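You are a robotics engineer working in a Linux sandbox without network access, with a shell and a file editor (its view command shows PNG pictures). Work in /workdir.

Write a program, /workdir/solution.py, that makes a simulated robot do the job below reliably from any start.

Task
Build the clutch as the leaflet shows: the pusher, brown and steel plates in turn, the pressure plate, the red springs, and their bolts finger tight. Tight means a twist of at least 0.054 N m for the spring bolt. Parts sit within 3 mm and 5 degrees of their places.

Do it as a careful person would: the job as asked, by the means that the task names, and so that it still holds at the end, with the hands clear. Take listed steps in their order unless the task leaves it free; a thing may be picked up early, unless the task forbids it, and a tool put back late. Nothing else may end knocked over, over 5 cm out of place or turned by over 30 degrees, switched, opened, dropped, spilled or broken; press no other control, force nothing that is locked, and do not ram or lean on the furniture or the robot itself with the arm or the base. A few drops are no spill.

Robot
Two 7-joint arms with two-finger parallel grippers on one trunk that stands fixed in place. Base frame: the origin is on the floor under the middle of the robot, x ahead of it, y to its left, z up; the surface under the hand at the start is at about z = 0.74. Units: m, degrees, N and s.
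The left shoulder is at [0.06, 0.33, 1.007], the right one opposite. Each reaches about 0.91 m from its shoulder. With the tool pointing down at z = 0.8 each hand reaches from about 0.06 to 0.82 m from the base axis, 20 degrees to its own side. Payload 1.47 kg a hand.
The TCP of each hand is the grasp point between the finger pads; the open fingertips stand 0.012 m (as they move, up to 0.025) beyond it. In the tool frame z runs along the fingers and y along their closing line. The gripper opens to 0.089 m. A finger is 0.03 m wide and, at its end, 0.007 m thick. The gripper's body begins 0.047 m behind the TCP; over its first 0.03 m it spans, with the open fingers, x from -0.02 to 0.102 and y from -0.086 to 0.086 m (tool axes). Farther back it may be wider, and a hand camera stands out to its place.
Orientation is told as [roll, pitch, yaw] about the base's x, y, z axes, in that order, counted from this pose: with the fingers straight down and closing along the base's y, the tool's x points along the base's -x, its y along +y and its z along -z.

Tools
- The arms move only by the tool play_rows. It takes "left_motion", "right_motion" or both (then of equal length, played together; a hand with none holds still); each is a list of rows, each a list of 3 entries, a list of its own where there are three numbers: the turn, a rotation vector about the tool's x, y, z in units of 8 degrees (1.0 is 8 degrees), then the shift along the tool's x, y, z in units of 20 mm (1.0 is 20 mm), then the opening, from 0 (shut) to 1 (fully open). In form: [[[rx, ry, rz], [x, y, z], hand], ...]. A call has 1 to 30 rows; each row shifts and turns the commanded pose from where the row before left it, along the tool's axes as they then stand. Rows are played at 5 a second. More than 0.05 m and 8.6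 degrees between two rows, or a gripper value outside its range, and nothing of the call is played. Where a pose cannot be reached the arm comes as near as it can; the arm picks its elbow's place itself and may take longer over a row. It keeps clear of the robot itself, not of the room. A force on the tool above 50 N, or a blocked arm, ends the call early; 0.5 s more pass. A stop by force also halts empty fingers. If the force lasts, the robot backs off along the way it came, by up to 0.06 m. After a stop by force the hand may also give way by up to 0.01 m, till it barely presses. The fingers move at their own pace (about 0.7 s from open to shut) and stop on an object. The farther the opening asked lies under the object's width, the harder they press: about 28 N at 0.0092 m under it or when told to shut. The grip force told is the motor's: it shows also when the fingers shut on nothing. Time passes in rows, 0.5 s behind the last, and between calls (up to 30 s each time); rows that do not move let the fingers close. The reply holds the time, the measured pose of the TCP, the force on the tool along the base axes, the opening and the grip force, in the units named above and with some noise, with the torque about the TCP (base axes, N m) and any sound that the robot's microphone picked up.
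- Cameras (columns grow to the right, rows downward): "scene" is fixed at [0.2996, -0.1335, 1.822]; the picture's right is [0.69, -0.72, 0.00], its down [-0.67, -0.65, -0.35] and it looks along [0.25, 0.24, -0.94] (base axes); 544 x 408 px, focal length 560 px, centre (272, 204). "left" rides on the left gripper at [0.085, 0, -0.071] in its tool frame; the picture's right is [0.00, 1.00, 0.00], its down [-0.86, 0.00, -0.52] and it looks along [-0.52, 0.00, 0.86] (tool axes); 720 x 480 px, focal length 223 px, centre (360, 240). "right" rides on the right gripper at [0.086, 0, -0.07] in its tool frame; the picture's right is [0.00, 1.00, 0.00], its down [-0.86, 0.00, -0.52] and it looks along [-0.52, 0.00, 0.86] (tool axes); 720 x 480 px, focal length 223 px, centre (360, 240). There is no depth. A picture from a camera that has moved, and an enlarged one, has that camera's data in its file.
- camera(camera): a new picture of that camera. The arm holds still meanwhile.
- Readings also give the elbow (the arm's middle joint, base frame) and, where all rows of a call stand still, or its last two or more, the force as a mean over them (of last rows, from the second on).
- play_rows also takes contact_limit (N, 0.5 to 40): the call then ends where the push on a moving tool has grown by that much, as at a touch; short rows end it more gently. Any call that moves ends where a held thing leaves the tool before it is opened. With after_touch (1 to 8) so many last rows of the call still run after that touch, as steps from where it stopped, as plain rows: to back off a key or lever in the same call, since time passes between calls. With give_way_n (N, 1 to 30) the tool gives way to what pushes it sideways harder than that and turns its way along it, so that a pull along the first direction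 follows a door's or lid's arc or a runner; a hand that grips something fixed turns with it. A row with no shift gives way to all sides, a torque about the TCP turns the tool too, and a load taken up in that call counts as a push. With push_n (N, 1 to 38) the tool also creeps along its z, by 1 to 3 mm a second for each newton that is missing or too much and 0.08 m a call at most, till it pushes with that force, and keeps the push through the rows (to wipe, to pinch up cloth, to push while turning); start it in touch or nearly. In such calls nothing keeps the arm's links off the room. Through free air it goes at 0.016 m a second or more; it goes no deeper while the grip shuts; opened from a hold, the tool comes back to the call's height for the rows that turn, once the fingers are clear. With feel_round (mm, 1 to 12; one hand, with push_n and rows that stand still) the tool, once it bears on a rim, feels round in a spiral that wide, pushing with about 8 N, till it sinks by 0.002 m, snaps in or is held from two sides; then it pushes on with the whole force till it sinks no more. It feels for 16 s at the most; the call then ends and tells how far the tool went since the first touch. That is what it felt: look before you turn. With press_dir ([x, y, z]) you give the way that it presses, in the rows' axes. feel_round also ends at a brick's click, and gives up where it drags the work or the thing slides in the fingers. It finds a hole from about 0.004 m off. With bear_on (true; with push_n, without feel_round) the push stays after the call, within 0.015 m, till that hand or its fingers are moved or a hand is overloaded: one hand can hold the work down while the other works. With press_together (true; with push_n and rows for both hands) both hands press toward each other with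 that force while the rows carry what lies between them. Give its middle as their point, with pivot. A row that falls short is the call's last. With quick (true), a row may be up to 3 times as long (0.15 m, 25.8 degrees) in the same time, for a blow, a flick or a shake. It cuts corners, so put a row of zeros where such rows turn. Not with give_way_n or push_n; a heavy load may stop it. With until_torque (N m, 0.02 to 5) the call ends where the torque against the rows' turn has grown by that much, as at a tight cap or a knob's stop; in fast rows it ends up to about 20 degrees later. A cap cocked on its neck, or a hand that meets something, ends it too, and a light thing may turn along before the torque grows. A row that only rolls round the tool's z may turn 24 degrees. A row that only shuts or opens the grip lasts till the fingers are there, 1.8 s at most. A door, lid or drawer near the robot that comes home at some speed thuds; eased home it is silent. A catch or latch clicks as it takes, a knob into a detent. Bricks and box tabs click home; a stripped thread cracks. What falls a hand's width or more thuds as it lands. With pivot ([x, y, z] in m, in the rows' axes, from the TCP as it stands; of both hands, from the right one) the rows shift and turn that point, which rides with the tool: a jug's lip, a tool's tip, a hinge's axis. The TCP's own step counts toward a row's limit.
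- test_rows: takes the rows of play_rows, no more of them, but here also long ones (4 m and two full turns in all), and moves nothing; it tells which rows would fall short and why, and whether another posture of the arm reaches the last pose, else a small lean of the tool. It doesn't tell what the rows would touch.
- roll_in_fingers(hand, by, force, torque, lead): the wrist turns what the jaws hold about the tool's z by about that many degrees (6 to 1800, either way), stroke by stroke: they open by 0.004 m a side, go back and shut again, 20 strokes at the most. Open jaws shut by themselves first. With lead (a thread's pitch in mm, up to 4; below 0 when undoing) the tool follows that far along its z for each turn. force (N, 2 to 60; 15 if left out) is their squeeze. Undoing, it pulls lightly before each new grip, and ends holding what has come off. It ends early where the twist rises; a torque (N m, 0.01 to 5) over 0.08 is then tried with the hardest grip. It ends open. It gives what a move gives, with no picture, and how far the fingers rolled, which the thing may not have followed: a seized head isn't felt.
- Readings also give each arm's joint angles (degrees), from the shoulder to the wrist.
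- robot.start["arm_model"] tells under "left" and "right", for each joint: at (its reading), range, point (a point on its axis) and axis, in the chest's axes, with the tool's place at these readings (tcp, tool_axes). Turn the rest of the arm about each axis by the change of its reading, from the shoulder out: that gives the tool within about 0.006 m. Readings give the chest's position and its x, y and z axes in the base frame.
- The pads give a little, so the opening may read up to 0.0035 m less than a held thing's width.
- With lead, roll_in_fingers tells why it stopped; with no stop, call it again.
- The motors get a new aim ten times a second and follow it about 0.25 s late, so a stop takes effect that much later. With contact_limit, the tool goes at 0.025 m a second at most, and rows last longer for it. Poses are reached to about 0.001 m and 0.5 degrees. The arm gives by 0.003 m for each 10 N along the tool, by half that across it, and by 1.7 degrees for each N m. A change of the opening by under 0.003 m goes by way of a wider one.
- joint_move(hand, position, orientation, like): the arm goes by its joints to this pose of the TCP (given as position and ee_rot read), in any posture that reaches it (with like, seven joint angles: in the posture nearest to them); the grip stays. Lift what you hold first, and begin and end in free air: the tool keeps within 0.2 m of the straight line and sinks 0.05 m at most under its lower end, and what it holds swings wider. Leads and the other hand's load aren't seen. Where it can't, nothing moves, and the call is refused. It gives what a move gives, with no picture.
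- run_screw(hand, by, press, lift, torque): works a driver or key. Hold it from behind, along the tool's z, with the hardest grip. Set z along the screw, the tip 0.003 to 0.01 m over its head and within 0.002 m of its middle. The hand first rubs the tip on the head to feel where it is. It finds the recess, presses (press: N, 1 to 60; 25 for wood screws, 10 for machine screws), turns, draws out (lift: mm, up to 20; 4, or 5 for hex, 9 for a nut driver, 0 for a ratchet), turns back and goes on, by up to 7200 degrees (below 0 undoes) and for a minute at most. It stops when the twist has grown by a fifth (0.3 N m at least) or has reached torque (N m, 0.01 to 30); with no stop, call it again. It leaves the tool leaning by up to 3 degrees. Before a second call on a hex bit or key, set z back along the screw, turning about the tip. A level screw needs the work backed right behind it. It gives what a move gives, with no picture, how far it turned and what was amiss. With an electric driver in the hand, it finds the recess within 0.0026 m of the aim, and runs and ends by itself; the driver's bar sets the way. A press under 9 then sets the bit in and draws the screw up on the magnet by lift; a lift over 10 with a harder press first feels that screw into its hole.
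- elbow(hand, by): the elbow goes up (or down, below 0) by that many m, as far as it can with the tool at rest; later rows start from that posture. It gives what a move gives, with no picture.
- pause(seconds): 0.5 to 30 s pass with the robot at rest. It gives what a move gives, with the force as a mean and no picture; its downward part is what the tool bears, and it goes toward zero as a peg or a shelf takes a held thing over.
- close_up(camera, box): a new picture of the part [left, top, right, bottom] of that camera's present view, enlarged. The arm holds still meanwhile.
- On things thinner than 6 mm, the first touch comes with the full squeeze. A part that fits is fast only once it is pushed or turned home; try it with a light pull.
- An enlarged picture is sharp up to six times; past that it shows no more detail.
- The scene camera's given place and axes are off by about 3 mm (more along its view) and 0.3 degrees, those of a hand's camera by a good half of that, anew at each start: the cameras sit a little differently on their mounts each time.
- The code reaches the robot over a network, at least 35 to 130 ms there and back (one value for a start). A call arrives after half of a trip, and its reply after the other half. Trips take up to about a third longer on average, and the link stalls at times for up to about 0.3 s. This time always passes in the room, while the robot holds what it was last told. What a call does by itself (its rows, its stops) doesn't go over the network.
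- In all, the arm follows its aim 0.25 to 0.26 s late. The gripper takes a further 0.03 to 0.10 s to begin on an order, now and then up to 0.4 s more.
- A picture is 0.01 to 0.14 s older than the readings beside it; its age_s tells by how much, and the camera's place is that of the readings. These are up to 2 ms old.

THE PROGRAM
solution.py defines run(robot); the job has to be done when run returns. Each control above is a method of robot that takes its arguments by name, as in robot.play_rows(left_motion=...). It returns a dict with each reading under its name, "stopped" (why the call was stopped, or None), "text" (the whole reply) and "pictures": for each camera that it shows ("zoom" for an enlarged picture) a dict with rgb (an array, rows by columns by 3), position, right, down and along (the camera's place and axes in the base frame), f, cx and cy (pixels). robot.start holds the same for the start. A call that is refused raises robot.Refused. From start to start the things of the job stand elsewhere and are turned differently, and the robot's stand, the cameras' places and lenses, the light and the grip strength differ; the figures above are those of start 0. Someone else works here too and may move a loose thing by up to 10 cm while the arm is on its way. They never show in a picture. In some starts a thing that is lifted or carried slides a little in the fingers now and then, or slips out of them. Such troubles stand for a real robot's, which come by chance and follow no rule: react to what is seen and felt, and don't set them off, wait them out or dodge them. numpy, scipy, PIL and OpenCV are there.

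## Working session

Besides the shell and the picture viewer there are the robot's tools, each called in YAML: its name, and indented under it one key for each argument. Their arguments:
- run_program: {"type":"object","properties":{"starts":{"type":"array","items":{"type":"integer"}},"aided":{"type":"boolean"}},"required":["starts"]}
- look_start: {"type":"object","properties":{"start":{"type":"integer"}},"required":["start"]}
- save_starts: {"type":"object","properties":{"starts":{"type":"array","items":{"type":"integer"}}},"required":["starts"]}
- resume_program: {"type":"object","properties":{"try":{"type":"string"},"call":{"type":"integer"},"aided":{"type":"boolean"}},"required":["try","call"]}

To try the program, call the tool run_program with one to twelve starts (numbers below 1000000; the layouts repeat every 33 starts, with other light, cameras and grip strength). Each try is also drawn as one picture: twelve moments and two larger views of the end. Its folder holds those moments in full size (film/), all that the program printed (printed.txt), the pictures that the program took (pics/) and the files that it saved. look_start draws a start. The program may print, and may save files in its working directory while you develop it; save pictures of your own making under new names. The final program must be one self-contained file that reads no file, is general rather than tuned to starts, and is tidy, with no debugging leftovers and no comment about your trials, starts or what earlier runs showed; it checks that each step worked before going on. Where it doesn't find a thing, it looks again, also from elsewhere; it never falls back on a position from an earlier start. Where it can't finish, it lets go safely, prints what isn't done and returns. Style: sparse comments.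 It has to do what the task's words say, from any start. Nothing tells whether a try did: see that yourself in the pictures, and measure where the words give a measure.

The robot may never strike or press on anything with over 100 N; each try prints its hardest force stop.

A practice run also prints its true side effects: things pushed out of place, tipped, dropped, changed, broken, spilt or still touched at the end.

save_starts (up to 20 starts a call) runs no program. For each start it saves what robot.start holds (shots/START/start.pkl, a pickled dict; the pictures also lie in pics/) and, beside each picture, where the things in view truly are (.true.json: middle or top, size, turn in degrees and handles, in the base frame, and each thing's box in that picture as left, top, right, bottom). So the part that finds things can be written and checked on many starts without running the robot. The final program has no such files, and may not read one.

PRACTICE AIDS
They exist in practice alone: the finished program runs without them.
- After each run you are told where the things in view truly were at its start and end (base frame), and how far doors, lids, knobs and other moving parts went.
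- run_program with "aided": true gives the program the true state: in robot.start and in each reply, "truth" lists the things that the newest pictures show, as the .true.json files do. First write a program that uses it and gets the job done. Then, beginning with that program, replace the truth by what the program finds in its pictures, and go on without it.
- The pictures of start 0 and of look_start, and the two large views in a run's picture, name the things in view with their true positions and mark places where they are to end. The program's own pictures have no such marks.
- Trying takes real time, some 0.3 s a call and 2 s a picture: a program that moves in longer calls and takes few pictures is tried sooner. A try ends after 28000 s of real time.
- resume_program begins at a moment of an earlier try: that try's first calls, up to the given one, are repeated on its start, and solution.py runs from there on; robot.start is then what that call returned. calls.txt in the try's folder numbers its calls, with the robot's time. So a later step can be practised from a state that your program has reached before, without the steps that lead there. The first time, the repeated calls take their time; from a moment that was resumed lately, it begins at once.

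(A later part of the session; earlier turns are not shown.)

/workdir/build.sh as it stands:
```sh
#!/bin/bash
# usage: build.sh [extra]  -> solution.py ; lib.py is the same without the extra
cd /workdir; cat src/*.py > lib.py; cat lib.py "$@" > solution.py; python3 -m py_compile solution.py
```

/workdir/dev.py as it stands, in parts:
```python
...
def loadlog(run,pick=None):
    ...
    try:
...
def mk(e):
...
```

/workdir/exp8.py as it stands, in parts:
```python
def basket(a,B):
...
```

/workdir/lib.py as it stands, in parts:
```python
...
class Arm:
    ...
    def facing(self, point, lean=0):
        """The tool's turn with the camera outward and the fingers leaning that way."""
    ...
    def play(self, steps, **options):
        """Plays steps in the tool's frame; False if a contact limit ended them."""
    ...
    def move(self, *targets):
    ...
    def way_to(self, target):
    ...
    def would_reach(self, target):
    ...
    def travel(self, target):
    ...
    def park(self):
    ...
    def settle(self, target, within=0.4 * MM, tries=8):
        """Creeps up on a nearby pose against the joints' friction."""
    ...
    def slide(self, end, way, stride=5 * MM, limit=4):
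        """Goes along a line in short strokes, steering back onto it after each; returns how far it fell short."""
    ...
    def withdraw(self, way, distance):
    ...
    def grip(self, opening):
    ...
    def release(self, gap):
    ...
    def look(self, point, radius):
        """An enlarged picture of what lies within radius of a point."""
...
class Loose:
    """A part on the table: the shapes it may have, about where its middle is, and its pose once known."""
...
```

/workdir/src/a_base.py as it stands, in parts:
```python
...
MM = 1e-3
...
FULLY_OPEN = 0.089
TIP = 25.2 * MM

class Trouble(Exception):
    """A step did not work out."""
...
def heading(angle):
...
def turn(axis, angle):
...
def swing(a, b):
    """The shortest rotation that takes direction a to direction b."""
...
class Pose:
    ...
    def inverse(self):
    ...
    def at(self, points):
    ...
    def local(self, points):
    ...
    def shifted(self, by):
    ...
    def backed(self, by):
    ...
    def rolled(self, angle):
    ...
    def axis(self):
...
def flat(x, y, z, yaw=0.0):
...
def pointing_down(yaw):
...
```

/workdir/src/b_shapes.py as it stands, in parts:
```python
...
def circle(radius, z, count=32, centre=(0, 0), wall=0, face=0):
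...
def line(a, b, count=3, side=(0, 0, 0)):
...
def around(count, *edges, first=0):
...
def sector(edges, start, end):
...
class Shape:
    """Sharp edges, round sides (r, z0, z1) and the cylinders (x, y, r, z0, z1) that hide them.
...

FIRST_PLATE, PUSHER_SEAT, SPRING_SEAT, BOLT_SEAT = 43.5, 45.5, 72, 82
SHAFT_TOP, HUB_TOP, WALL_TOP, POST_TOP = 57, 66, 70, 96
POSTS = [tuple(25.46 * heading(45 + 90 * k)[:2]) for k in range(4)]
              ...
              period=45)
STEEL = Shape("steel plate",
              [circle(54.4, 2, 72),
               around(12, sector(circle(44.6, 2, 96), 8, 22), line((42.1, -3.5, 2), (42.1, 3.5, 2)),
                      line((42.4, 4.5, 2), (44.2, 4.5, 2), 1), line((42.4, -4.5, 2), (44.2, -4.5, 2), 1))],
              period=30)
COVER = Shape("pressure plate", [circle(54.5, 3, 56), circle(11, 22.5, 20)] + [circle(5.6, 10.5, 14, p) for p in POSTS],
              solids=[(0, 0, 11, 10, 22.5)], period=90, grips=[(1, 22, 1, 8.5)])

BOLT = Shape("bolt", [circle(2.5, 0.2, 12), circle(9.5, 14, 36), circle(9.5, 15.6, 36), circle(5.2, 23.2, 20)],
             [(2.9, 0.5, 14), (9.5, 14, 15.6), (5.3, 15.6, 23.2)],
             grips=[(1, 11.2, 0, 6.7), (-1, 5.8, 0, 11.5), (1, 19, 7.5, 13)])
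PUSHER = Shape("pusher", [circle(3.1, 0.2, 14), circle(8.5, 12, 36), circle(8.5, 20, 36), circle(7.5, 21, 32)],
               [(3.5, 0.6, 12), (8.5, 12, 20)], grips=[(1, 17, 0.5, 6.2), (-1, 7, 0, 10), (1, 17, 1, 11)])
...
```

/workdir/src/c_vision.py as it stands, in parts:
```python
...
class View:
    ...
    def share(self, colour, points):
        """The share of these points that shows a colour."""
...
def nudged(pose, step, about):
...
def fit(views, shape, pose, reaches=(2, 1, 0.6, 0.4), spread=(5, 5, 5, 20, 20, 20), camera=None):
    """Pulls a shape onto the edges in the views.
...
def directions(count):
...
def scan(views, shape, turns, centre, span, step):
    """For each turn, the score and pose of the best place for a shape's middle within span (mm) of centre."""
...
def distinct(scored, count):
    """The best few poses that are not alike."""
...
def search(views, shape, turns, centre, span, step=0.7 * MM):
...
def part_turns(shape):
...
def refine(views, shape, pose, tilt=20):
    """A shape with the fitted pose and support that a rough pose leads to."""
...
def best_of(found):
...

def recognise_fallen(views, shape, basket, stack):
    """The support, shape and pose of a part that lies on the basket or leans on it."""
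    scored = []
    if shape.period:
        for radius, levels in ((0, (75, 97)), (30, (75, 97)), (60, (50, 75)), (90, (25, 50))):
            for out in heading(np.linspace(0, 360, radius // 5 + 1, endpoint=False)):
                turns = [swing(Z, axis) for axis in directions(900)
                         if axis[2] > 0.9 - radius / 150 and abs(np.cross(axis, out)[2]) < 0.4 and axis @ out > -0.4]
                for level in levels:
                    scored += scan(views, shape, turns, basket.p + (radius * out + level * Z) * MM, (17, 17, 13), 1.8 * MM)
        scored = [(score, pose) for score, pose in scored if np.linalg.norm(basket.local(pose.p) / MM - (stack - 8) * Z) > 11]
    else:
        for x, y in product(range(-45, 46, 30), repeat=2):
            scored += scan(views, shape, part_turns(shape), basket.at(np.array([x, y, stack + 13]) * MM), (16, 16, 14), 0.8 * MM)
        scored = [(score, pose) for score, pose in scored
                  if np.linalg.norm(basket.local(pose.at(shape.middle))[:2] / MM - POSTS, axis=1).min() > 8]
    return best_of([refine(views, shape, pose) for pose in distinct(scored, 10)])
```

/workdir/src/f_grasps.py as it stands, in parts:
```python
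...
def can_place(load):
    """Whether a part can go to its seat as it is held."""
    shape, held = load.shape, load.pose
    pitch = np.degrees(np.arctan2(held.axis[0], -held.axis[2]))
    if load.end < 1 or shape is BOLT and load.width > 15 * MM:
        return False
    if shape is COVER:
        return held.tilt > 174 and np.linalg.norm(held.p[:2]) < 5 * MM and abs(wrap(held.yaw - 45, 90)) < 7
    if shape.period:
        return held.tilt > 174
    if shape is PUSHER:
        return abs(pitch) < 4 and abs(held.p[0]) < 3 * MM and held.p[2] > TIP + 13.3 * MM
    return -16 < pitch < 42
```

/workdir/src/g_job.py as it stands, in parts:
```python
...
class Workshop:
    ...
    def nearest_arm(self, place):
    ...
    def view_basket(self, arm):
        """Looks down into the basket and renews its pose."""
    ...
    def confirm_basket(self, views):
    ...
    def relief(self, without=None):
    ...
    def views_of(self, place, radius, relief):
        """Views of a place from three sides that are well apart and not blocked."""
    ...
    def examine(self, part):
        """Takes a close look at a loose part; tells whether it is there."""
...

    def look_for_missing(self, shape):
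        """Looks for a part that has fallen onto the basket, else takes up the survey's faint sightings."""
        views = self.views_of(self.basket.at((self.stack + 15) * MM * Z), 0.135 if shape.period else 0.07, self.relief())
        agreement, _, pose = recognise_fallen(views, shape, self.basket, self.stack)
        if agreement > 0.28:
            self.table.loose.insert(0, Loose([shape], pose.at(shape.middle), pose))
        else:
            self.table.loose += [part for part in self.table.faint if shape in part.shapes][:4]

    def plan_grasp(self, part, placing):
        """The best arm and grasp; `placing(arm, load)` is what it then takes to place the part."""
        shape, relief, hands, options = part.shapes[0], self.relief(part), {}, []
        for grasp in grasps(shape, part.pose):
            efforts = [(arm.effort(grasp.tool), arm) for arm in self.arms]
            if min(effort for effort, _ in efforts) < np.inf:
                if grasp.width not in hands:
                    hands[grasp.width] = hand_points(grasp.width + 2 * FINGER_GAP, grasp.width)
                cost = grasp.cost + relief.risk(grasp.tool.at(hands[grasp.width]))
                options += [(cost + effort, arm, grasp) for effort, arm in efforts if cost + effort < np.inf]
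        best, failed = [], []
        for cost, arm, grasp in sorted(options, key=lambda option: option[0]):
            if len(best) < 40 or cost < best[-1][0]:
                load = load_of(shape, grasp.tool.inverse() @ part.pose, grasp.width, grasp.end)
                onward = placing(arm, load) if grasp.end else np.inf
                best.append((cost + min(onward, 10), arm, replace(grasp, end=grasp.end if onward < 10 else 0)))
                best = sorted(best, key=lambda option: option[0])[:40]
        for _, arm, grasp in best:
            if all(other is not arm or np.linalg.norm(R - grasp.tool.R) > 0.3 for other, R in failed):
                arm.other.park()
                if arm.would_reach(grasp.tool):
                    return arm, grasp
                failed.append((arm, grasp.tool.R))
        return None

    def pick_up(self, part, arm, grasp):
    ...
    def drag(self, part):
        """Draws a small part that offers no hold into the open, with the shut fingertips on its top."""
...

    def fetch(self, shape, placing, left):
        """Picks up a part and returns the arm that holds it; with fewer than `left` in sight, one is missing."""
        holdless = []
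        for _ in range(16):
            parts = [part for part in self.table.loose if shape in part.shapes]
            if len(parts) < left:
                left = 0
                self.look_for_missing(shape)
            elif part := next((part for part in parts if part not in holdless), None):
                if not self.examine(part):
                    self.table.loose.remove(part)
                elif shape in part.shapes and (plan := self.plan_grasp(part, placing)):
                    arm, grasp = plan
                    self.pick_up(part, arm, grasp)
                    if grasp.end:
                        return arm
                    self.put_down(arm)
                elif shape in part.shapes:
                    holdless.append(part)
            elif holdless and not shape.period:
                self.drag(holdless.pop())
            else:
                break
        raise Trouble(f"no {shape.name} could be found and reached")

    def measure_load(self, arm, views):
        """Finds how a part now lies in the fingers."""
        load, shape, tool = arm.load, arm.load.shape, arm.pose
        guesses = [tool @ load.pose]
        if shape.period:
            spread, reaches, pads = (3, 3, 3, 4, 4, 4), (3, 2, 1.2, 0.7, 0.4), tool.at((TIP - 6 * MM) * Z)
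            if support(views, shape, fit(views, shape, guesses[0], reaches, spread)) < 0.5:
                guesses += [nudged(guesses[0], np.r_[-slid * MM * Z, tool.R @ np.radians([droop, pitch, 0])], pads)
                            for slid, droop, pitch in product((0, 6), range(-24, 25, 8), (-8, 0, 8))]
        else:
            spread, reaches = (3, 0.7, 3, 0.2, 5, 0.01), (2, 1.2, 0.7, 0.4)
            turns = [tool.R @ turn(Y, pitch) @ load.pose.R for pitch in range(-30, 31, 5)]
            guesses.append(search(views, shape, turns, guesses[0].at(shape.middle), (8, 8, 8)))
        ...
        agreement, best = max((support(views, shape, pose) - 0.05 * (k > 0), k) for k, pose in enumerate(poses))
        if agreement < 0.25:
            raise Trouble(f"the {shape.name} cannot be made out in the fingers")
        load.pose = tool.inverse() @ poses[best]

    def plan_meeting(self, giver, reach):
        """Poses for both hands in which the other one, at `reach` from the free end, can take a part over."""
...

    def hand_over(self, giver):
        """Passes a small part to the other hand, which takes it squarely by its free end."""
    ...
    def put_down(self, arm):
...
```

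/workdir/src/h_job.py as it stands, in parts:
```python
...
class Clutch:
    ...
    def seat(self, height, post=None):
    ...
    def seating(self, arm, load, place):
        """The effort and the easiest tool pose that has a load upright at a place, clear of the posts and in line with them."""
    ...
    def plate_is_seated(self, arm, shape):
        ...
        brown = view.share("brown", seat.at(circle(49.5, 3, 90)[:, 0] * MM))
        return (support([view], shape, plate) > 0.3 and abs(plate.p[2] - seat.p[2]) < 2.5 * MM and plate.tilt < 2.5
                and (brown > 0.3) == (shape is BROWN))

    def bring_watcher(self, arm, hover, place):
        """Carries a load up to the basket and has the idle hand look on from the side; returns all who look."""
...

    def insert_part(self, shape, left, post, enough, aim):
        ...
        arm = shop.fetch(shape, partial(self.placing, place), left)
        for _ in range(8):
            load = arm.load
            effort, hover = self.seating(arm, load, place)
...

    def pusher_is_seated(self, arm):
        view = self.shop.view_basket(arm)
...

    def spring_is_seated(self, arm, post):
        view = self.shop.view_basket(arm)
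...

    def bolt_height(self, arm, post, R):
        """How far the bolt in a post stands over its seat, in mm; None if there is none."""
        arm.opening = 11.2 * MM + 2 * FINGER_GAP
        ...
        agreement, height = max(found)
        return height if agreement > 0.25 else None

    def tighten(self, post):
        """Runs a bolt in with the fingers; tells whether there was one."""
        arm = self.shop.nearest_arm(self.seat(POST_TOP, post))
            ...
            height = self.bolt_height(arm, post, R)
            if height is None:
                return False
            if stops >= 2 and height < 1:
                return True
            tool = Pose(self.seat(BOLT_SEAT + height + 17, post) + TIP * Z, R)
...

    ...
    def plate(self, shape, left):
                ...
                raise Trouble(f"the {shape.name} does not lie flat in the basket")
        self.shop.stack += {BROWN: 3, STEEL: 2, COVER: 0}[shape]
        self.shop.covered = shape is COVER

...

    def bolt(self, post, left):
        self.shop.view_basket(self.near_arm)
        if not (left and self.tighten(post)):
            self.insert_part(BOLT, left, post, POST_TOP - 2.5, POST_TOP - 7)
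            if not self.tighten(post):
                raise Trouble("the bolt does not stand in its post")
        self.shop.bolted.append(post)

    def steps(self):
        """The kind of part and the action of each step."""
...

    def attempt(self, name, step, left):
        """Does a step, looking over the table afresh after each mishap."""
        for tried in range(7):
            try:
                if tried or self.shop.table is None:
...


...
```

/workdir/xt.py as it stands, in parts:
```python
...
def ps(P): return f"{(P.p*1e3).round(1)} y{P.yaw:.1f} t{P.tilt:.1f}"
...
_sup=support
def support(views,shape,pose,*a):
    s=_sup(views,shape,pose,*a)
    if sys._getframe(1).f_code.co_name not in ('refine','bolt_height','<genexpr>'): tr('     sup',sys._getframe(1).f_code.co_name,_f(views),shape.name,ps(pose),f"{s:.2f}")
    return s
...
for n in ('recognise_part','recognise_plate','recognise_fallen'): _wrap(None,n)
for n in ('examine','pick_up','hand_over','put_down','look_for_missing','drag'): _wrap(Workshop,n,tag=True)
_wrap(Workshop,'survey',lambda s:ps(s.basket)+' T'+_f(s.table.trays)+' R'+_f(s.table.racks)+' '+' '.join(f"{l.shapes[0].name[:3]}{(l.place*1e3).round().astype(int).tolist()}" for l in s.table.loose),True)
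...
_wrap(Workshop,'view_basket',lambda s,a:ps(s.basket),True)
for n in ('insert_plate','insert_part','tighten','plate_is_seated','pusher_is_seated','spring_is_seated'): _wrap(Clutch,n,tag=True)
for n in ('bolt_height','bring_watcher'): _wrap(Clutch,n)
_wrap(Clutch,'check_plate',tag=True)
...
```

```bash
cd /workdir; cat > ed1.py <<'E'
import re
def sub(path,a,b,n=1):
    s=open(path).read(); assert s.count(a)>=1,(path,a); assert n==0 or s.count(a)==n,(path,a,s.count(a)); open(path,'w').write(s.replace(a,b))
def between(path,a,b,new):
    s=open(path).read(); i=s.index(a); j=s.index(b,i+1); open(path,'w').write(s[:i]+new+s[j:])
E
cat > e.py <<'E'
from ed1 import *
B='src/b_shapes.py'
sub(B,'43.5, 45.5, 72, 82','43.5, 45.5, 70, 82')
between(B,'STEEL = Shape','BOLT = Shape','''STEEL = Shape("steel plate",
              [circle(54.4, 1.5, 72),
               around(12, sector(circle(44.6, 1.5, 96), 8, 22), line((42.1, -3.5, 1.5), (42.1, 3.5, 1.5)),
                      line((42.4, 4.5, 1.5), (44.2, 4.5, 1.5), 1), line((42.4, -4.5, 1.5), (44.2, -4.5, 1.5), 1))],
              period=30)
COVER = Shape("pressure plate",
              [circle(54.5, 3.3, 48), circle(47.5, 10, 40), circle(10.6, 22.5, 16)] + [circle(5.8, 10, 14, p) for p in POSTS],
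              solids=[(0, 0, 47.5, 3, 10), (0, 0, 10.6, 10, 22.5)], period=90, grips=[(1, 22, 1, 8.5)])

''')
C='src/c_vision.py'
between(C,'def recognise_fallen','\n\n\0' if 0 else '    return best_of([refine(views, shape, pose) for pose in distinct(scored, 10)])','''def recognise_fallen(views, shape, basket, stack):
    """The support, shape and pose of a part that lies on the basket or leans on it."""
    def astray(pose):
        if shape.period:
            return np.linalg.norm(basket.local(pose.p) / MM - (stack - 7) * Z) > 11
        return np.linalg.norm(basket.local(pose.at(shape.middle))[:2] / MM - POSTS, axis=1).min() > 8

    scored = []
    if shape.period:
        for radius, levels in ((0, (75, 97)), (30, (75, 97)), (60, (50, 75)), (90, (25, 50))):
            for out in heading(np.linspace(0, 360, radius // 5 + 1, endpoint=False)):
                turns = [swing(Z, axis) for axis in directions(900)
                         if axis[2] > 0.9 - radius / 150 and abs(np.cross(axis, out)[2]) < 0.4 and axis @ out > -0.4]
                for level in levels:
                    scored += scan(views, shape, turns, basket.p + (radius * out + level * Z) * MM, (17, 17, 13), 1.8 * MM)
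    else:
        for x, y in product(range(-45, 46, 30), repeat=2):
            scored += scan(views, shape, part_turns(shape), basket.at(np.array([x, y, stack + 13]) * MM), (16, 16, 14), 0.8 * MM)
''')
sub(C,'    return best_of([refine(views, shape, pose) for pose in distinct(scored, 10)])','''    found = [refine(views, shape, pose) for pose in distinct([option for option in scored if astray(option[1])], 10)]
    return best_of([option for option in found if astray(option[2])])''')
F='src/f_grasps.py'
sub(F,'abs(held.p[0]) < 3 * MM','abs(held.p[0]) < 1.1 * MM')
G='src/g_job.py'
between(G,'    def look_for_missing','    def plan_grasp','''    def look_on_basket(self, shape):
        """Looks for a part that has fallen onto the basket, to be fetched next."""
        views = self.views_of(self.basket.at((self.stack + 15) * MM * Z), 0.135 if shape.period else 0.07, self.relief())
        agreement, _, pose = recognise_fallen(views, shape, self.basket, self.stack)
        if agreement > 0.35:
            self.table.loose.insert(0, Loose([shape], pose.at(shape.middle), pose))

''')
between(G,'    def fetch(','    def plan_meeting','''    def shake_down(self, part):
        """Turns a ring that hangs on the splines or on the wall to and fro with the open fingertips, so that it drops."""
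        arm, sweep = self.nearest_arm(part.place), part.shapes[0].period / 40
        arm.other.park()
        arm.opening = FULLY_OPEN
        touch = Pose(self.basket.p * [1, 1, 0] + (part.place[2] + OPEN_TIP) * Z, arm.facing(part.place))
        arm.travel(touch.backed(0.05))
        arm.settle(touch.backed(0.04))
        if arm.slide(touch.backed(-6 * MM), -Z, limit=3) < 0.016:
            arm.play([flat(0, 0, 1.2 * MM)] + [flat(0, 0, 0, way * 3 * sweep) for way in np.repeat([1, -1, -1, 1], 8)])
        arm.withdraw(Z, 0.04)

    def fetch(self, shape, placing, left):
        """Picks up a part and returns the arm that holds it; with fewer than `left` in sight, one is missing."""
        holdless = []
        for _ in range(16):
            parts = [part for part in self.table.loose if shape in part.shapes]
            if left and (shape.period or len(parts) < left):
                self.look_on_basket(shape)
                self.table.loose += [part for part in self.table.faint if shape in part.shapes][:4]
                left = 0
            elif part := next((part for part in parts if part not in holdless), None):
                if not self.examine(part):
                    self.table.loose.remove(part)
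                elif shape in part.shapes and (plan := self.plan_grasp(part, placing)):
                    arm, grasp = plan
                    self.pick_up(part, arm, grasp)
                    if grasp.end:
                        return arm
                    self.put_down(arm)
                elif shape.period and np.linalg.norm(self.basket.local(part.place)[:2]) < 0.02:
                    self.shake_down(part)
                    raise Trouble(f"the {shape.name} was caught in the basket")
                elif shape in part.shapes:
                    holdless.append(part)
            elif holdless and not shape.period:
                self.drag(holdless.pop())
            else:
                break
        raise Trouble(f"no {shape.name} could be found and reached")

    def measure_load(self, arm, views):
        """Finds how a part now lies in the fingers."""
        load, tool = arm.load, arm.pose
        find = follow_plate if load.shape.period else follow_part
        agreement, pose = find(views, load.shape, tool, tool @ load.pose)
        if agreement < 0.25:
            raise Trouble(f"the {load.shape.name} cannot be made out in the fingers")
        load.pose = tool.inverse() @ pose

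''')
s=open(C).read()+'''


def follow_plate(views, shape, tool, expected):
    """The support and pose of a held plate, which may have turned, slid or drooped."""
    fitted = partial(fit, views, shape, reaches=(3, 2, 1.2, 0.7, 0.4), spread=(3, 3, 3, 4, 4, 4))
    backing = partial(support, views, shape)
    pose = fitted(expected)
    if backing(pose) < 0.5:
        slips = [(0, (0, 0, yaw)) for yaw in (-7, 7)]
        slips += [(slid, (droop, pitch, 0)) for slid, droop, pitch in product((0, 6), range(-24, 25, 8), (-8, 0, 8))]
        pads = tool.at((TIP - 6 * MM) * Z)
        other = max((fitted(nudged(expected, np.r_[-slid * MM * Z, tool.R @ np.radians(by)], pads)) for slid, by in slips),
                    key=backing)
        pose = other if backing(other) > backing(pose) + 0.05 else pose
    pose = max((pose.rolled(yaw) for yaw in np.arange(0, shape.period, 1.5)), key=partial(backing, within=0.7 * MM))
    pose = fitted(pose, reaches=(1.2, 0.7, 0.4))
    return backing(pose), pose


def follow_part(views, shape, tool, expected):
    """The support and pose of a held small part, which may have slid or pivoted between the pads."""
    turns = [turn(tool.R[:, 1], pitch) @ expected.R for pitch in range(-30, 31, 5)]
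    guesses = [(0, expected), (0.05, search(views, shape, turns, expected.at(shape.middle), (8, 8, 8)))]
    poses = [(doubt, fit(views, shape, guess, (2, 1.2, 0.7, 0.4), (3, 0.7, 3, 0.2, 5, 0.01))) for doubt, guess in guesses]
    return max(((support(views, shape, pose) - doubt, pose) for doubt, pose in poses), key=lambda option: option[0])
'''
open(C,'w').write(s.rstrip('\n').replace('\n\n\n\ndef follow_plate','\n\n\ndef follow_plate')+'\n')
sub('src/a_base.py','TIP = 25.2 * MM','TIP, OPEN_TIP = 25.2 * MM, 12.3 * MM')
H='src/h_job.py'
sub(H,'STEEL: 2,','STEEL: 1.5,')
sub(H,'abs(plate.p[2] - seat.p[2]) < 2.5 * MM','abs(plate.p[2] - seat.p[2]) < 3 * MM')
between(H,'    def bring_watcher','    def pusher_is_seated','''    def bring_watcher(self, arm, place):
        """Has the idle hand look at a place from the side; returns all who look."""
        watcher = arm.other
        for lean, rise, off in ((lean, rise, off) for lean, rise in ((70, 0.05), (55, 0.11)) for off in (0, 25, -25, 50, -50)):
            yaw = watcher.side * 90 + off
            R = pointing_down(yaw) @ turn(Y, lean)
            tool = Pose(place + 0.21 * heading(yaw) + rise * Z - R @ watcher.camera.p, R)
            if watcher.effort(tool) < np.inf and watcher.would_reach(tool):
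                watcher.travel(tool)
                return [arm, watcher]
        return [arm]

    def lower_part(self, arm, R, post, enough, aim):
        """Lowers the load to the height `aim`, feeling for the way if need be; tells whether it got below `enough`."""
        above, low = (Pose(self.seat(height, post) - R @ arm.load.pose.p, R) for height in (POST_TOP + 3, aim))
        slack = (enough - aim) * MM
        arm.settle(above, 0.3 * MM)
        if arm.slide(low, -Z, 4 * MM) > slack and post is not None:
            arm.play([flat(0, 0, 0)] * 3, push_n=8, feel_round=2.5, press_dir=(-R[2]).tolist())
            arm.slide(Pose(np.r_[arm.pose.p[:2], low.p[2]], R), -Z, 4 * MM)
        if arm.pose.p[2] - low.p[2] < slack and np.linalg.norm((arm.pose.p - low.p)[:2]) < 3 * MM:
            return True
        arm.withdraw(Z, above.p[2] - arm.pose.p[2] + 0.005)
        return False

    def insert_part(self, shape, left, post, enough, aim):
        """Fetches a small part, lowers it onto a post or into the shaft and lets it go."""
        shop, place, lookers = self.shop, self.seat(POST_TOP + 55, post), []
        arm = shop.fetch(shape, partial(self.placing, place), left)
        for _ in range(7):
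            load = arm.load
            effort, hover = self.seating(arm, load, place)
            if effort == np.inf:
                arm, lookers = shop.hand_over(arm), []
                continue
            arm.move(*([hover] if lookers else arm.way_to(hover)))
            lookers = lookers or self.bring_watcher(arm, place)
            shop.measure_load(arm, [looker.look(place + 0.008 * Z, 0.03) for looker in lookers])
            shop.confirm_basket([looker.look(self.seat(40), 0.11) for looker in lookers])
            if can_place(load) and self.lower_part(arm, swing((hover @ load.pose).axis, Z) @ hover.R, post, enough, aim):
                arm.release(1.6 * MM if shape is PUSHER else 6 * MM)
                if shape is PUSHER:
                    # Open fingers would wedge between the posts.
                    arm.grip(9 * MM)
                    if arm.width > 12 * MM:
                        arm.load = load
                        arm.grip(0)
                arm.withdraw(Z, 0.035 if shape is PUSHER else 0.02)
                if not arm.load:
                    return arm
        raise Trouble(f"the {shape.name} does not go into its place")

''')
between(H,'    def spring_is_seated','    def bolt_height','''    def spring_shows(self, arm, post):
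        """Whether the top of a spring shows round a post, with no bolt over it."""
        view = self.shop.view_basket(arm)
        return view.share("red", self.seat(SPRING_SEAT + 26, post) + circle(7.1, 0, 36)[:, 0] * MM) > 0.4

''')
sub(H,'spring_is_seated','spring_shows',0)
sub(H,'''        """How far the bolt in a post stands over its seat, in mm; None if there is none."""''','''        """How far the bolt in a post stands over its seat, in mm."""''')
sub(H,'''        return height if agreement > 0.25 else None''','''        if agreement < 0.25:
            raise Trouble("the bolt cannot be made out")
        return height''')
sub(H,'''"""Runs a bolt in with the fingers; tells whether there was one."""''','''"""Runs a bolt in with the fingers until it is down and has twice refused to turn."""''')
sub(H,'''            if height is None:
                return False
''','')
sub(H,'''            if stops >= 2 and height < 1:
                return True''','''            if stops >= 2 and height < 1.2:
                return''')
between(H,'    def bolt(self','    def steps','''    def bolt(self, post, left):
        if not left or self.spring_shows(self.near_arm, post):
            if self.spring_shows(self.insert_part(BOLT, left, post, POST_TOP - 4.5, POST_TOP - 7.5), post):
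                raise Trouble("the bolt does not stand in its post")
        self.tighten(post)
        self.shop.bolted.append(post)

''')
sub(H,'range(7):\n            try','range(8):\n            try')
sub('xt.py',"'look_for_missing','drag'","'look_on_basket','drag','shake_down'")
sub('xt.py',"'spring_is_seated'","'spring_shows'")
sub('xt.py',"('bolt_height','bring_watcher')","('bolt_height','bring_watcher','lower_part')")
sub('xt.py',"('refine','bolt_height','<genexpr>')","('refine','follow_plate','follow_part','<genexpr>')")
sub('xt.py',"def support(views,shape,pose,*a):\n    s=_sup(views,shape,pose,*a)","def support(views,shape,pose,*a,**k):\n    s=_sup(views,shape,pose,*a,**k)")
E
python3 e.py && ./build.sh xt.py && cat > a1.py <<'E'
from dev import *
L=loadlog('029_start202')
for n,m in ((50,flat(.5824,-.1248,.7597,14.5)),(71,flat(.4423,-.131,.7599,9.5))):
    v=mk(L[n]); t=time.time(); s,P=follow_plate([v],STEEL,v.tool,m.shifted(.02*Z)); print(n,s,ps(P),time.time()-t,[(t['centre'],t['yaw']) for t in L[n]['truth'] if t['name']=='steel plate'])
for run,n,b in (('199',111,(.5179,.054,97.8)),('204',120,(.4153,.0113,8.7)),('212',116,(.528,.061,90.3)),('219',171,(.5204,-.0669,0))):
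    v=mk(loadlog('029_start'+run)[n]); P=fit([v],COVER,flat(b[0],b[1],.8,b[2]),(1.5,1,.5),(1,1,3,1,1,2)); print(ps(P),support([v],COVER,P))
E
python3 a1.py
```

```text
50 0.8406435952440297 [ 580.8 -120.9  780.8] yaw 18.9 tilt 0.1 0.11157560348510742 [([0.442, -0.131, 0.761], -81.0), ([0.448, -0.271, 0.761], -92.0), ([0.581, -0.121, 0.782], -71.0)]
71 0.8858246142409172 [ 443.9 -134.8  781.5] yaw 13.3 tilt 0.4 0.12370705604553223 [([0.444, -0.135, 0.782], -77.0), ([0.448, -0.271, 0.761], -92.0), ([0.527, 0.062, 0.806], 13.0)]
[517.3  53.8 800. ] yaw 98.0 tilt 0.1 0.6174925908408425
[414.7  11.  799.6] yaw 8.4 tilt 0.3 0.6306623045802329
[528.1  61.1 799.7] yaw 90.3 tilt 0.5 0.5846687347784425
[519.8 -67.  799.7] yaw 0.1 tilt 0.4 0.529984232605363
```

```bash
cd /workdir; cat > e.py <<'E'
from ed1 import *
sub('src/h_job.py',"        if not left or self.spring_shows(self.near_arm, post):\n            if self.spring_shows(self.insert_part(BOLT","        if self.spring_shows(self.near_arm, post):\n            if self.spring_shows(self.insert_part(BOLT")
E
python3 e.py; ./build.sh xt.py; python3 -m pyflakes lib.py 2>&1 | head; grep "===== bolt" runs/029_start200/trace.txt
```

```text
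python3.13: No module named pyflakes
 1406.4 c882 cpu313 ===== bolt 4 rss171
```

run_program:
  starts: [232,235,238,252,261,262,245,258]
  aided: true

```text
start 232: the program ran to its end; ended at 1396 s after 668 calls; force stops 0; side effects: none; picture: runs/030_start232/film.png
truly, at the start (base frame, m): clutch basket middle [0.517, 0.053, 0.788], turned -82.0 degrees; friction plate middle [0.498, 0.403, 0.761], turned -91.0 degrees; friction plate middle [0.495, 0.263, 0.761], turned -82.0 degrees; friction plate middle [0.638, 0.399, 0.761], turned -105.0 degrees; friction plate middle [0.635, 0.259, 0.761], turned -86.0 degrees; steel plate middle [0.526, -0.131, 0.761], turned -84.0 degrees; steel plate middle [0.524, -0.271, 0.761], turned -95.0 degrees; steel plate middle [0.666, -0.133, 0.761], turned -79.0 degrees; pressure plate middle [0.664, -0.273, 0.771], turned -81.0 degrees; clutch pusher middle [0.759, 0.012, 0.751], turned -16.0 degrees; clutch spring middle [0.751, 0.241, 0.753], turned 60.0 degrees; clutch spring middle [0.346, 0.033, 0.753], turned 77.0 degrees; clutch spring middle [0.672, 0.04, 0.761], turned 90.0 degrees; clutch spring middle [0.612, 0.019, 0.748], turned 99.0 degrees; spring bolt middle [0.693, 0.162, 0.752], turned -106.0 degrees; spring bolt middle [0.772, 0.325, 0.752], turned -54.0 degrees
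truly, at the end (base frame, m): clutch basket middle [0.517, 0.053, 0.788], turned -82.0 degrees; friction plate middle [0.517, 0.053, 0.794], turned -172.0 degrees; friction plate middle [0.517, 0.053, 0.785], turned 8.0 degrees; friction plate middle [0.517, 0.053, 0.799], turned 98.0 degrees; friction plate middle [0.517, 0.054, 0.79], turned 8.0 degrees; steel plate middle [0.517, 0.053, 0.788], turned 7.0 degrees; steel plate middle [0.517, 0.053, 0.797], turned -174.0 degrees; steel plate middle [0.517, 0.054, 0.792], turned -83.0 degrees; pressure plate middle [0.528, -0.022, 0.792], turned 0.0 degrees; clutch pusher middle [0.517, 0.054, 0.796], turned -44.0 degrees; clutch spring middle [0.751, 0.241, 0.753], turned 60.0 degrees; clutch spring middle [0.346, 0.033, 0.753], turned 77.0 degrees; clutch spring middle [0.672, 0.04, 0.761], turned 90.0 degrees; clutch spring middle [0.612, 0.019, 0.748], turned 99.0 degrees; spring bolt middle [0.693, 0.162, 0.752], turned -106.0 degrees; spring bolt middle [0.772, 0.325, 0.752], turned -54.0 degrees
Trouble with the pressure plate: the pressure plate left the right hand
Trouble with the pressure plate: the pressure plate left the right hand
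Trouble with the pressure plate: no pressure plate could be found and reached
Trouble with the pressure plate: no pressure plate could be found and reached
Trouble with the pressure plate: no pressure plate could be found and reached
Trouble with the pressure plate: no pressure plate could be found and reached
Trouble with the pressure plate: no pressure plate could be found and reached
Trouble with the pressure plate: no pressure plate could be found and reached
Not done: pressure plate, spring, spring, spring, spring, bolt, bolt, bolt, bolt

start 235: the program ran to its end; ended at 2100 s after 1018 calls; force stops 0; side effects: none; picture: runs/030_start235/film.png
truly, at the start (base frame, m): clutch basket middle [0.528, 0.06, 0.788], turned -90.0 degrees; friction plate middle [0.509, 0.444, 0.761], turned -94.0 degrees; friction plate middle [0.499, 0.305, 0.761], turned -85.0 degrees; friction plate middle [0.649, 0.434, 0.761], turned -108.0 degrees; friction plate middle [0.638, 0.294, 0.761], turned -89.0 degrees; steel plate middle [0.442, -0.131, 0.761], turned -81.0 degrees; steel plate middle [0.448, -0.271, 0.761], turned -92.0 degrees; steel plate middle [0.582, -0.125, 0.761], turned -76.0 degrees; pressure plate middle [0.588, -0.265, 0.771], turned -78.0 degrees; clutch pusher middle [0.642, 0.06, 0.765], turned 90.0 degrees; clutch spring middle [0.711, 0.183, 0.753], turned 171.0 degrees; clutch spring middle [0.616, 0.128, 0.748], turned -95.0 degrees; clutch spring middle [0.41, 0.048, 0.753], turned 2.0 degrees; clutch spring middle [0.7, -0.072, 0.753], turned 84.0 degrees; spring bolt middle [0.626, 0.009, 0.752], turned -74.0 degrees; spring bolt middle [0.745, 0.055, 0.752], turned -115.0 degrees
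truly, at the end (base frame, m): clutch basket middle [0.528, 0.06, 0.788], turned -90.0 degrees; friction plate middle [0.528, 0.06, 0.794], turned -179.0 degrees; friction plate middle [0.528, 0.06, 0.785], turned 1.0 degrees; friction plate middle [0.529, 0.06, 0.799], turned -180.0 degrees; friction plate middle [0.528, 0.061, 0.79], turned 180.0 degrees; steel plate middle [0.528, 0.06, 0.792], turned 1.0 degrees; steel plate middle [0.528, 0.06, 0.796], turned -179.0 degrees; steel plate middle [0.528, 0.059, 0.788], turned 1.0 degrees; pressure plate middle [0.528, 0.06, 0.812], turned 0.0 degrees; clutch pusher middle [0.528, 0.06, 0.796], turned 71.0 degrees; clutch spring middle [0.546, 0.078, 0.823], turned 163.0 degrees; clutch spring middle [0.51, 0.078, 0.823], turned -20.0 degrees; clutch spring middle [0.51, 0.043, 0.823], turned 4.0 degrees; clutch spring middle [0.546, 0.042, 0.823], turned 92.0 degrees; spring bolt middle [0.51, 0.078, 0.835], turned -101.0 degrees; spring bolt middle [0.51, 0.042, 0.835], turned -160.0 degrees
The clutch is built.

start 238: the program ran to its end; ended at 2449 s after 1247 calls; force stops 0; side effects: none; picture: runs/030_start238/film.png
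truly, at the start (base frame, m): clutch basket middle [0.536, 0.101, 0.788], turned -89.0 degrees; friction plate middle [0.477, 0.44, 0.761], turned -90.0 degrees; friction plate middle [0.477, 0.3, 0.761], turned -81.0 degrees; friction plate middle [0.617, 0.44, 0.761], turned -104.0 degrees; friction plate middle [0.617, 0.3, 0.761], turned -85.0 degrees; steel plate middle [0.483, -0.077, 0.761], turned -83.0 degrees; steel plate middle [0.483, -0.217, 0.761], turned -94.0 degrees; steel plate middle [0.623, -0.077, 0.761], turned -78.0 degrees; pressure plate middle [0.623, -0.217, 0.771], turned -80.0 degrees; clutch pusher middle [0.755, -0.182, 0.751], turned 17.0 degrees; clutch spring middle [0.686, 0.004, 0.752], turned -6.0 degrees; clutch spring middle [0.745, 0.278, 0.753], turned 173.0 degrees; clutch spring middle [0.412, 0.185, 0.753], turned -40.0 degrees; clutch spring middle [0.757, 0.181, 0.753], turned 180.0 degrees; spring bolt middle [0.669, 0.14, 0.76], turned 120.0 degrees; spring bolt middle [0.641, 0.216, 0.75], turned -48.0 degrees
truly, at the end (base frame, m): clutch basket middle [0.536, 0.101, 0.788], turned -88.0 degrees; friction plate middle [0.536, 0.101, 0.794], turned -179.0 degrees; friction plate middle [0.536, 0.101, 0.785], turned 2.0 degrees; friction plate middle [0.536, 0.101, 0.799], turned -179.0 degrees; friction plate middle [0.536, 0.102, 0.79], turned 2.0 degrees; steel plate middle [0.536, 0.101, 0.788], turned 2.0 degrees; steel plate middle [0.536, 0.101, 0.796], turned 1.0 degrees; steel plate middle [0.536, 0.102, 0.792], turned 2.0 degrees; pressure plate middle [0.537, 0.101, 0.812], turned -89.0 degrees; clutch pusher middle [0.537, 0.101, 0.796], turned 58.0 degrees; clutch spring middle [0.553, 0.119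, 0.823], turned 173.0 degrees; clutch spring middle [0.517, 0.118, 0.823], turned -50.0 degrees; clutch spring middle [0.555, 0.084, 0.823], turned 149.0 degrees; spring bolt middle [0.518, 0.119, 0.835], turned 111.0 degrees; spring bolt middle [0.555, 0.083, 0.835], turned -85.0 degrees; spring bolt middle [0.519, 0.083, 0.835], turned 141.0 degrees
Trouble with the bolt: the bolt cannot be reached
Trouble with the bolt: the bolt cannot be reached
Trouble with the bolt: the bolt cannot be reached
Trouble with the bolt: the bolt cannot be reached
Trouble with the bolt: the bolt cannot be reached
Trouble with the bolt: the bolt cannot be reached
Trouble with the bolt: the bolt cannot be reached
Trouble with the bolt: the bolt cannot be reached
Not done: bolt

start 252: the program ran to its end; ended at 2271 s after 1031 calls; force stops 0; side effects: none; picture: runs/030_start252/film.png
truly, at the start (base frame, m): clutch basket middle [0.52, -0.068, 0.788], turned 0.0 degrees; friction plate middle [0.523, 0.285, 0.761], turned -90.0 degrees; friction plate middle [0.523, 0.145, 0.761], turned -81.0 degrees; friction plate middle [0.663, 0.285, 0.761], turned -104.0 degrees; friction plate middle [0.663, 0.145, 0.761], turned -85.0 degrees; steel plate middle [0.503, -0.229, 0.761], turned -86.0 degrees; steel plate middle [0.495, -0.369, 0.761], turned -97.0 degrees; steel plate middle [0.643, -0.238, 0.761], turned -81.0 degrees; pressure plate middle [0.635, -0.377, 0.771], turned -83.0 degrees; clutch pusher middle [0.768, -0.062, 0.75], turned 16.0 degrees; clutch spring middle [0.356, 0.165, 0.753], turned -174.0 degrees; clutch spring middle [0.669, -0.032, 0.761], turned 91.0 degrees; clutch spring middle [0.382, -0.056, 0.753], turned 15.0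 degrees; clutch spring middle [0.353, 0.049, 0.753], turned -145.0 degrees; spring bolt middle [0.764, 0.253, 0.752], turned 141.0 degrees; spring bolt middle [0.755, 0.181, 0.752], turned 94.0 degrees
truly, at the end (base frame, m): clutch basket middle [0.52, -0.068, 0.788], turned 0.0 degrees; friction plate middle [0.52, -0.068, 0.794], turned -90.0 degrees; friction plate middle [0.52, -0.067, 0.785], turned 180.0 degrees; friction plate middle [0.52, -0.068, 0.799], turned -90.0 degrees; friction plate middle [0.519, -0.068, 0.79], turned -90.0 degrees; steel plate middle [0.52, -0.067, 0.788], turned -180.0 degrees; steel plate middle [0.52, -0.068, 0.796], turned 0.0 degrees; steel plate middle [0.519, -0.068, 0.792], turned -90.0 degrees; pressure plate middle [0.521, -0.068, 0.812], turned 0.0 degrees; clutch pusher middle [0.52, -0.067, 0.796], turned -1.0 degrees; clutch spring middle [0.538, -0.086, 0.823], turned 149.0 degrees; clutch spring middle [0.502, -0.049, 0.823], turned 100.0 degrees; clutch spring middle [0.538, -0.049, 0.823], turned 12.0 degrees; clutch spring middle [0.502, -0.086, 0.823], turned -168.0 degrees; spring bolt middle [0.538, -0.086, 0.835], turned 79.0 degrees; spring bolt middle [0.502, -0.086, 0.835], turned 19.0 degrees
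Trouble with the bolt: the basket cannot be made out
The clutch is built.

start 261: the program ran to its end; ended at 2480 s after 1234 calls; force stops 0; side effects: none; picture: runs/030_start261/film.png
truly, at the start (base frame, m): clutch basket middle [0.578, 0.01, 0.788], turned -90.0 degrees; friction plate middle [0.528, 0.416, 0.761], turned -113.0 degrees; friction plate middle [0.473, 0.288, 0.761], turned -104.0 degrees; friction plate middle [0.657, 0.361, 0.761], turned -127.0 degrees; friction plate middle [0.601, 0.232, 0.761], turned -108.0 degrees; steel plate middle [0.603, -0.191, 0.761], turned -82.0 degrees; steel plate middle [0.606, -0.331, 0.761], turned -93.0 degrees; steel plate middle [0.743, -0.188, 0.761], turned -77.0 degrees; pressure plate middle [0.746, -0.328, 0.771], turned -79.0 degrees; clutch pusher middle [0.692, 0.01, 0.764], turned 90.0 degrees; clutch spring middle [0.673, 0.058, 0.753], turned -170.0 degrees; clutch spring middle [0.662, -0.029, 0.754], turned 89.0 degrees; clutch spring middle [0.807, 0.005, 0.753], turned -37.0 degrees; clutch spring middle [0.732, -0.06, 0.761], turned 1.0 degrees; spring bolt middle [0.474, 0.086, 0.752], turned -65.0 degrees; spring bolt middle [0.685, -0.071, 0.76], turned 118.0 degrees
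truly, at the end (base frame, m): clutch basket middle [0.577, 0.011, 0.788], turned -90.0 degrees; friction plate middle [0.577, 0.011, 0.799], turned -180.0 degrees; friction plate middle [0.577, 0.011, 0.79], turned 180.0 degrees; friction plate middle [0.577, 0.01, 0.794], turned 91.0 degrees; friction plate middle [0.577, 0.01, 0.785], turned -180.0 degrees; steel plate middle [0.577, 0.01, 0.788], turned -180.0 degrees; steel plate middle [0.577, 0.01, 0.796], turned 1.0 degrees; steel plate middle [0.577, 0.01, 0.792], turned -89.0 degrees; pressure plate middle [0.577, 0.011, 0.812], turned 1.0 degrees; clutch spring middle [0.56, -0.008, 0.823], turned 172.0 degrees; clutch spring middle [0.559, 0.028, 0.823], turned -43.0 degrees; clutch spring middle [0.595, 0.029, 0.823], turned -53.0 degrees; clutch spring middle [0.595, -0.008, 0.823], turned 13.0 degrees; spring bolt middle [0.559, 0.028, 0.835], turned -71.0 degrees; spring bolt middle [0.595, -0.007, 0.835], turned 140.0 degrees; spring bolt middle [0.559, -0.008, 0.835], turned 20.0 degrees
Trouble with the bolt: the fingers did not shut on the bolt
The clutch is built.

start 262: the program ran to its end; ended at 2424 s after 1226 calls; force stops 0; side effects: none; picture: runs/030_start262/film.png
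truly, at the start (base frame, m): clutch basket middle [0.528, 0.06, 0.788], turned -90.0 degrees; friction plate middle [0.523, 0.385, 0.761], turned -90.0 degrees; friction plate middle [0.523, 0.245, 0.761], turned -81.0 degrees; friction plate middle [0.663, 0.385, 0.761], turned -104.0 degrees; friction plate middle [0.663, 0.245, 0.761], turned -85.0 degrees; steel plate middle [0.519, -0.135, 0.761], turned -83.0 degrees; steel plate middle [0.521, -0.275, 0.761], turned -94.0 degrees; steel plate middle [0.659, -0.133, 0.761], turned -78.0 degrees; pressure plate middle [0.661, -0.273, 0.771], turned -80.0 degrees; clutch pusher middle [0.755, 0.096, 0.747], turned 3.0 degrees; clutch spring middle [0.78, 0.302, 0.753], turned -12.0 degrees; clutch spring middle [0.787, -0.184, 0.753], turned 53.0 degrees; clutch spring middle [0.671, 0.052, 0.761], turned 85.0 degrees; clutch spring middle [0.642, 0.012, 0.761], turned -49.0 degrees; spring bolt middle [0.659, 0.112, 0.76], turned -22.0 degrees; spring bolt middle [0.426, 0.156, 0.752], turned 12.0 degrees
truly, at the end (base frame, m): clutch basket middle [0.527, 0.059, 0.788], turned -90.0 degrees; friction plate middle [0.526, 0.06, 0.794], turned -180.0 degrees; friction plate middle [0.527, 0.059, 0.785], turned 0.0 degrees; friction plate middle [0.526, 0.059, 0.799], turned -180.0 degrees; friction plate middle [0.527, 0.059, 0.79], turned 0.0 degrees; steel plate middle [0.526, 0.059, 0.788], turned -1.0 degrees; steel plate middle [0.526, 0.059, 0.796], turned -180.0 degrees; steel plate middle [0.527, 0.059, 0.792], turned -90.0 degrees; pressure plate middle [0.527, 0.06, 0.812], turned 0.0 degrees; clutch pusher middle [0.527, 0.059, 0.796], turned -54.0 degrees; clutch spring middle [0.544,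 0.042, 0.823], turned -53.0 degrees; clutch spring middle [0.544, 0.078, 0.823], turned 77.0 degrees; clutch spring middle [0.508, 0.077, 0.823], turned -57.0 degrees; spring bolt middle [0.545, 0.041, 0.835], turned -40.0 degrees; spring bolt middle [0.508, 0.077, 0.835], turned 21.0 degrees; spring bolt middle [0.779, 0.025, 0.752], turned 62.0 degrees
Trouble with the bolt: the left hand cannot get where it should
Trouble with the bolt: the bolt cannot be reached
Trouble with the bolt: the bolt cannot be reached
Trouble with the bolt: the bolt cannot be reached
Trouble with the bolt: the bolt cannot be reached
Trouble with the bolt: the bolt cannot be reached
Trouble with the bolt: the bolt cannot be reached
Trouble with the bolt: the bolt cannot be reached
Trouble with the bolt: the bolt cannot be reached
Not done: bolt

start 245: the program ran to its end; ended at 2549 s after 1275 calls; force stops 0; side effects: none; picture: runs/030_start245/film.png
truly, at the start (base frame, m): clutch basket middle [0.528, 0.06, 0.788], turned -90.0 degrees; friction plate middle [0.523, 0.385, 0.761], turned -90.0 degrees; friction plate middle [0.523, 0.245, 0.761], turned -81.0 degrees; friction plate middle [0.663, 0.385, 0.761], turned -104.0 degrees; friction plate middle [0.663, 0.245, 0.761], turned -85.0 degrees; steel plate middle [0.543, -0.126, 0.761], turned -80.0 degrees; steel plate middle [0.551, -0.266, 0.761], turned -91.0 degrees; steel plate middle [0.683, -0.119, 0.761], turned -75.0 degrees; pressure plate middle [0.691, -0.258, 0.771], turned -77.0 degrees; clutch pusher middle [0.761, 0.353, 0.751], turned 121.0 degrees; clutch spring middle [0.767, 0.308, 0.753], turned -75.0 degrees; clutch spring middle [0.408, 0.107, 0.753], turned -98.0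 degrees; clutch spring middle [0.615, 0.085, 0.753], turned 41.0 degrees; clutch spring middle [0.622, 0.138, 0.753], turned 97.0 degrees; spring bolt middle [0.427, 0.191, 0.752], turned -50.0 degrees; spring bolt middle [0.678, 0.079, 0.76], turned -10.0 degrees
truly, at the end (base frame, m): clutch basket middle [0.528, 0.06, 0.788], turned -90.0 degrees; friction plate middle [0.528, 0.06, 0.794], turned 180.0 degrees; friction plate middle [0.528, 0.06, 0.785], turned 0.0 degrees; friction plate middle [0.528, 0.061, 0.799], turned -180.0 degrees; friction plate middle [0.528, 0.061, 0.79], turned 0.0 degrees; steel plate middle [0.528, 0.061, 0.788], turned 1.0 degrees; steel plate middle [0.528, 0.06, 0.796], turned 180.0 degrees; steel plate middle [0.528, 0.06, 0.792], turned -90.0 degrees; pressure plate middle [0.528, 0.061, 0.812], turned 0.0 degrees; clutch pusher middle [0.528, 0.06, 0.796], turned -156.0 degrees; clutch spring middle [0.546, 0.043, 0.823], turned 18.0 degrees; clutch spring middle [0.51, 0.042, 0.823], turned -93.0 degrees; clutch spring middle [0.546, 0.079, 0.823], turned 170.0 degrees; clutch spring middle [0.51, 0.078, 0.823], turned 74.0 degrees; spring bolt middle [0.51, 0.042, 0.835], turned -70.0 degrees; spring bolt middle [0.546, 0.042, 0.835], turned -40.0 degrees
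Trouble with the spring: the spring is no longer where it was
The clutch is built.

start 258: the program ran to its end; ended at 2551 s after 1230 calls; force stops 0; side effects: none; picture: runs/030_start258/film.png
truly, at the start (base frame, m): clutch basket middle [0.464, 0.044, 0.788], turned -7.0 degrees; friction plate middle [0.51, 0.447, 0.761], turned -99.0 degrees; friction plate middle [0.488, 0.309, 0.761], turned -90.0 degrees; friction plate middle [0.648, 0.426, 0.761], turned -113.0 degrees; friction plate middle [0.627, 0.288, 0.761], turned -94.0 degrees; steel plate middle [0.504, -0.126, 0.761], turned -87.0 degrees; steel plate middle [0.496, -0.265, 0.761], turned -98.0 degrees; steel plate middle [0.644, -0.134, 0.761], turned -82.0 degrees; pressure plate middle [0.635, -0.274, 0.771], turned -84.0 degrees; clutch pusher middle [0.672, 0.126, 0.758], turned -17.0 degrees; clutch spring middle [0.604, 0.108, 0.748], turned 87.0 degrees; clutch spring middle [0.799, -0.2, 0.753], turned 109.0 degrees; clutch spring middle [0.613, -0.036, 0.748], turned -41.0 degrees; clutch spring middle [0.628, 0.167, 0.748], turned 4.0 degrees; spring bolt middle [0.774, 0.058, 0.75], turned -120.0 degrees; spring bolt middle [0.752, 0.143, 0.752], turned 133.0 degrees
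truly, at the end (base frame, m): clutch basket middle [0.463, 0.044, 0.788], turned -7.0 degrees; friction plate middle [0.463, 0.045, 0.794], turned 173.0 degrees; friction plate middle [0.464, 0.045, 0.785], turned 172.0 degrees; friction plate middle [0.464, 0.044, 0.799], turned 172.0 degrees; friction plate middle [0.463, 0.044, 0.79], turned 173.0 degrees; steel plate middle [0.463, 0.044, 0.788], turned -7.0 degrees; steel plate middle [0.464, 0.044, 0.796], turned -98.0 degrees; steel plate middle [0.463, 0.044, 0.792], turned -98.0 degrees; pressure plate middle [0.463, 0.044, 0.812], turned -7.0 degrees; clutch pusher middle [0.464, 0.044, 0.796], turned -12.0 degrees; clutch spring middle [0.443, 0.029, 0.823], turned 75.0 degrees; clutch spring middle [0.448, 0.065, 0.823], turned 152.0 degrees; clutch spring middle [0.479, 0.025, 0.823], turned -5.0 degrees; clutch spring middle [0.483, 0.06, 0.823], turned 20.0 degrees; spring bolt middle [0.774, 0.058, 0.75], turned -120.0 degrees; spring bolt middle [0.484, 0.06, 0.835], turned 73.0 degrees
Trouble with the bolt: the bolt cannot be reached
Trouble with the bolt: the bolt cannot be reached
Trouble with the bolt: the bolt cannot be reached
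Trouble with the bolt: the bolt cannot be reached
Trouble with the bolt: the bolt cannot be reached
Trouble with the bolt: the bolt cannot be reached
Trouble with the bolt: the bolt cannot be reached
Trouble with the bolt: the bolt cannot be reached
Not done: bolt
```

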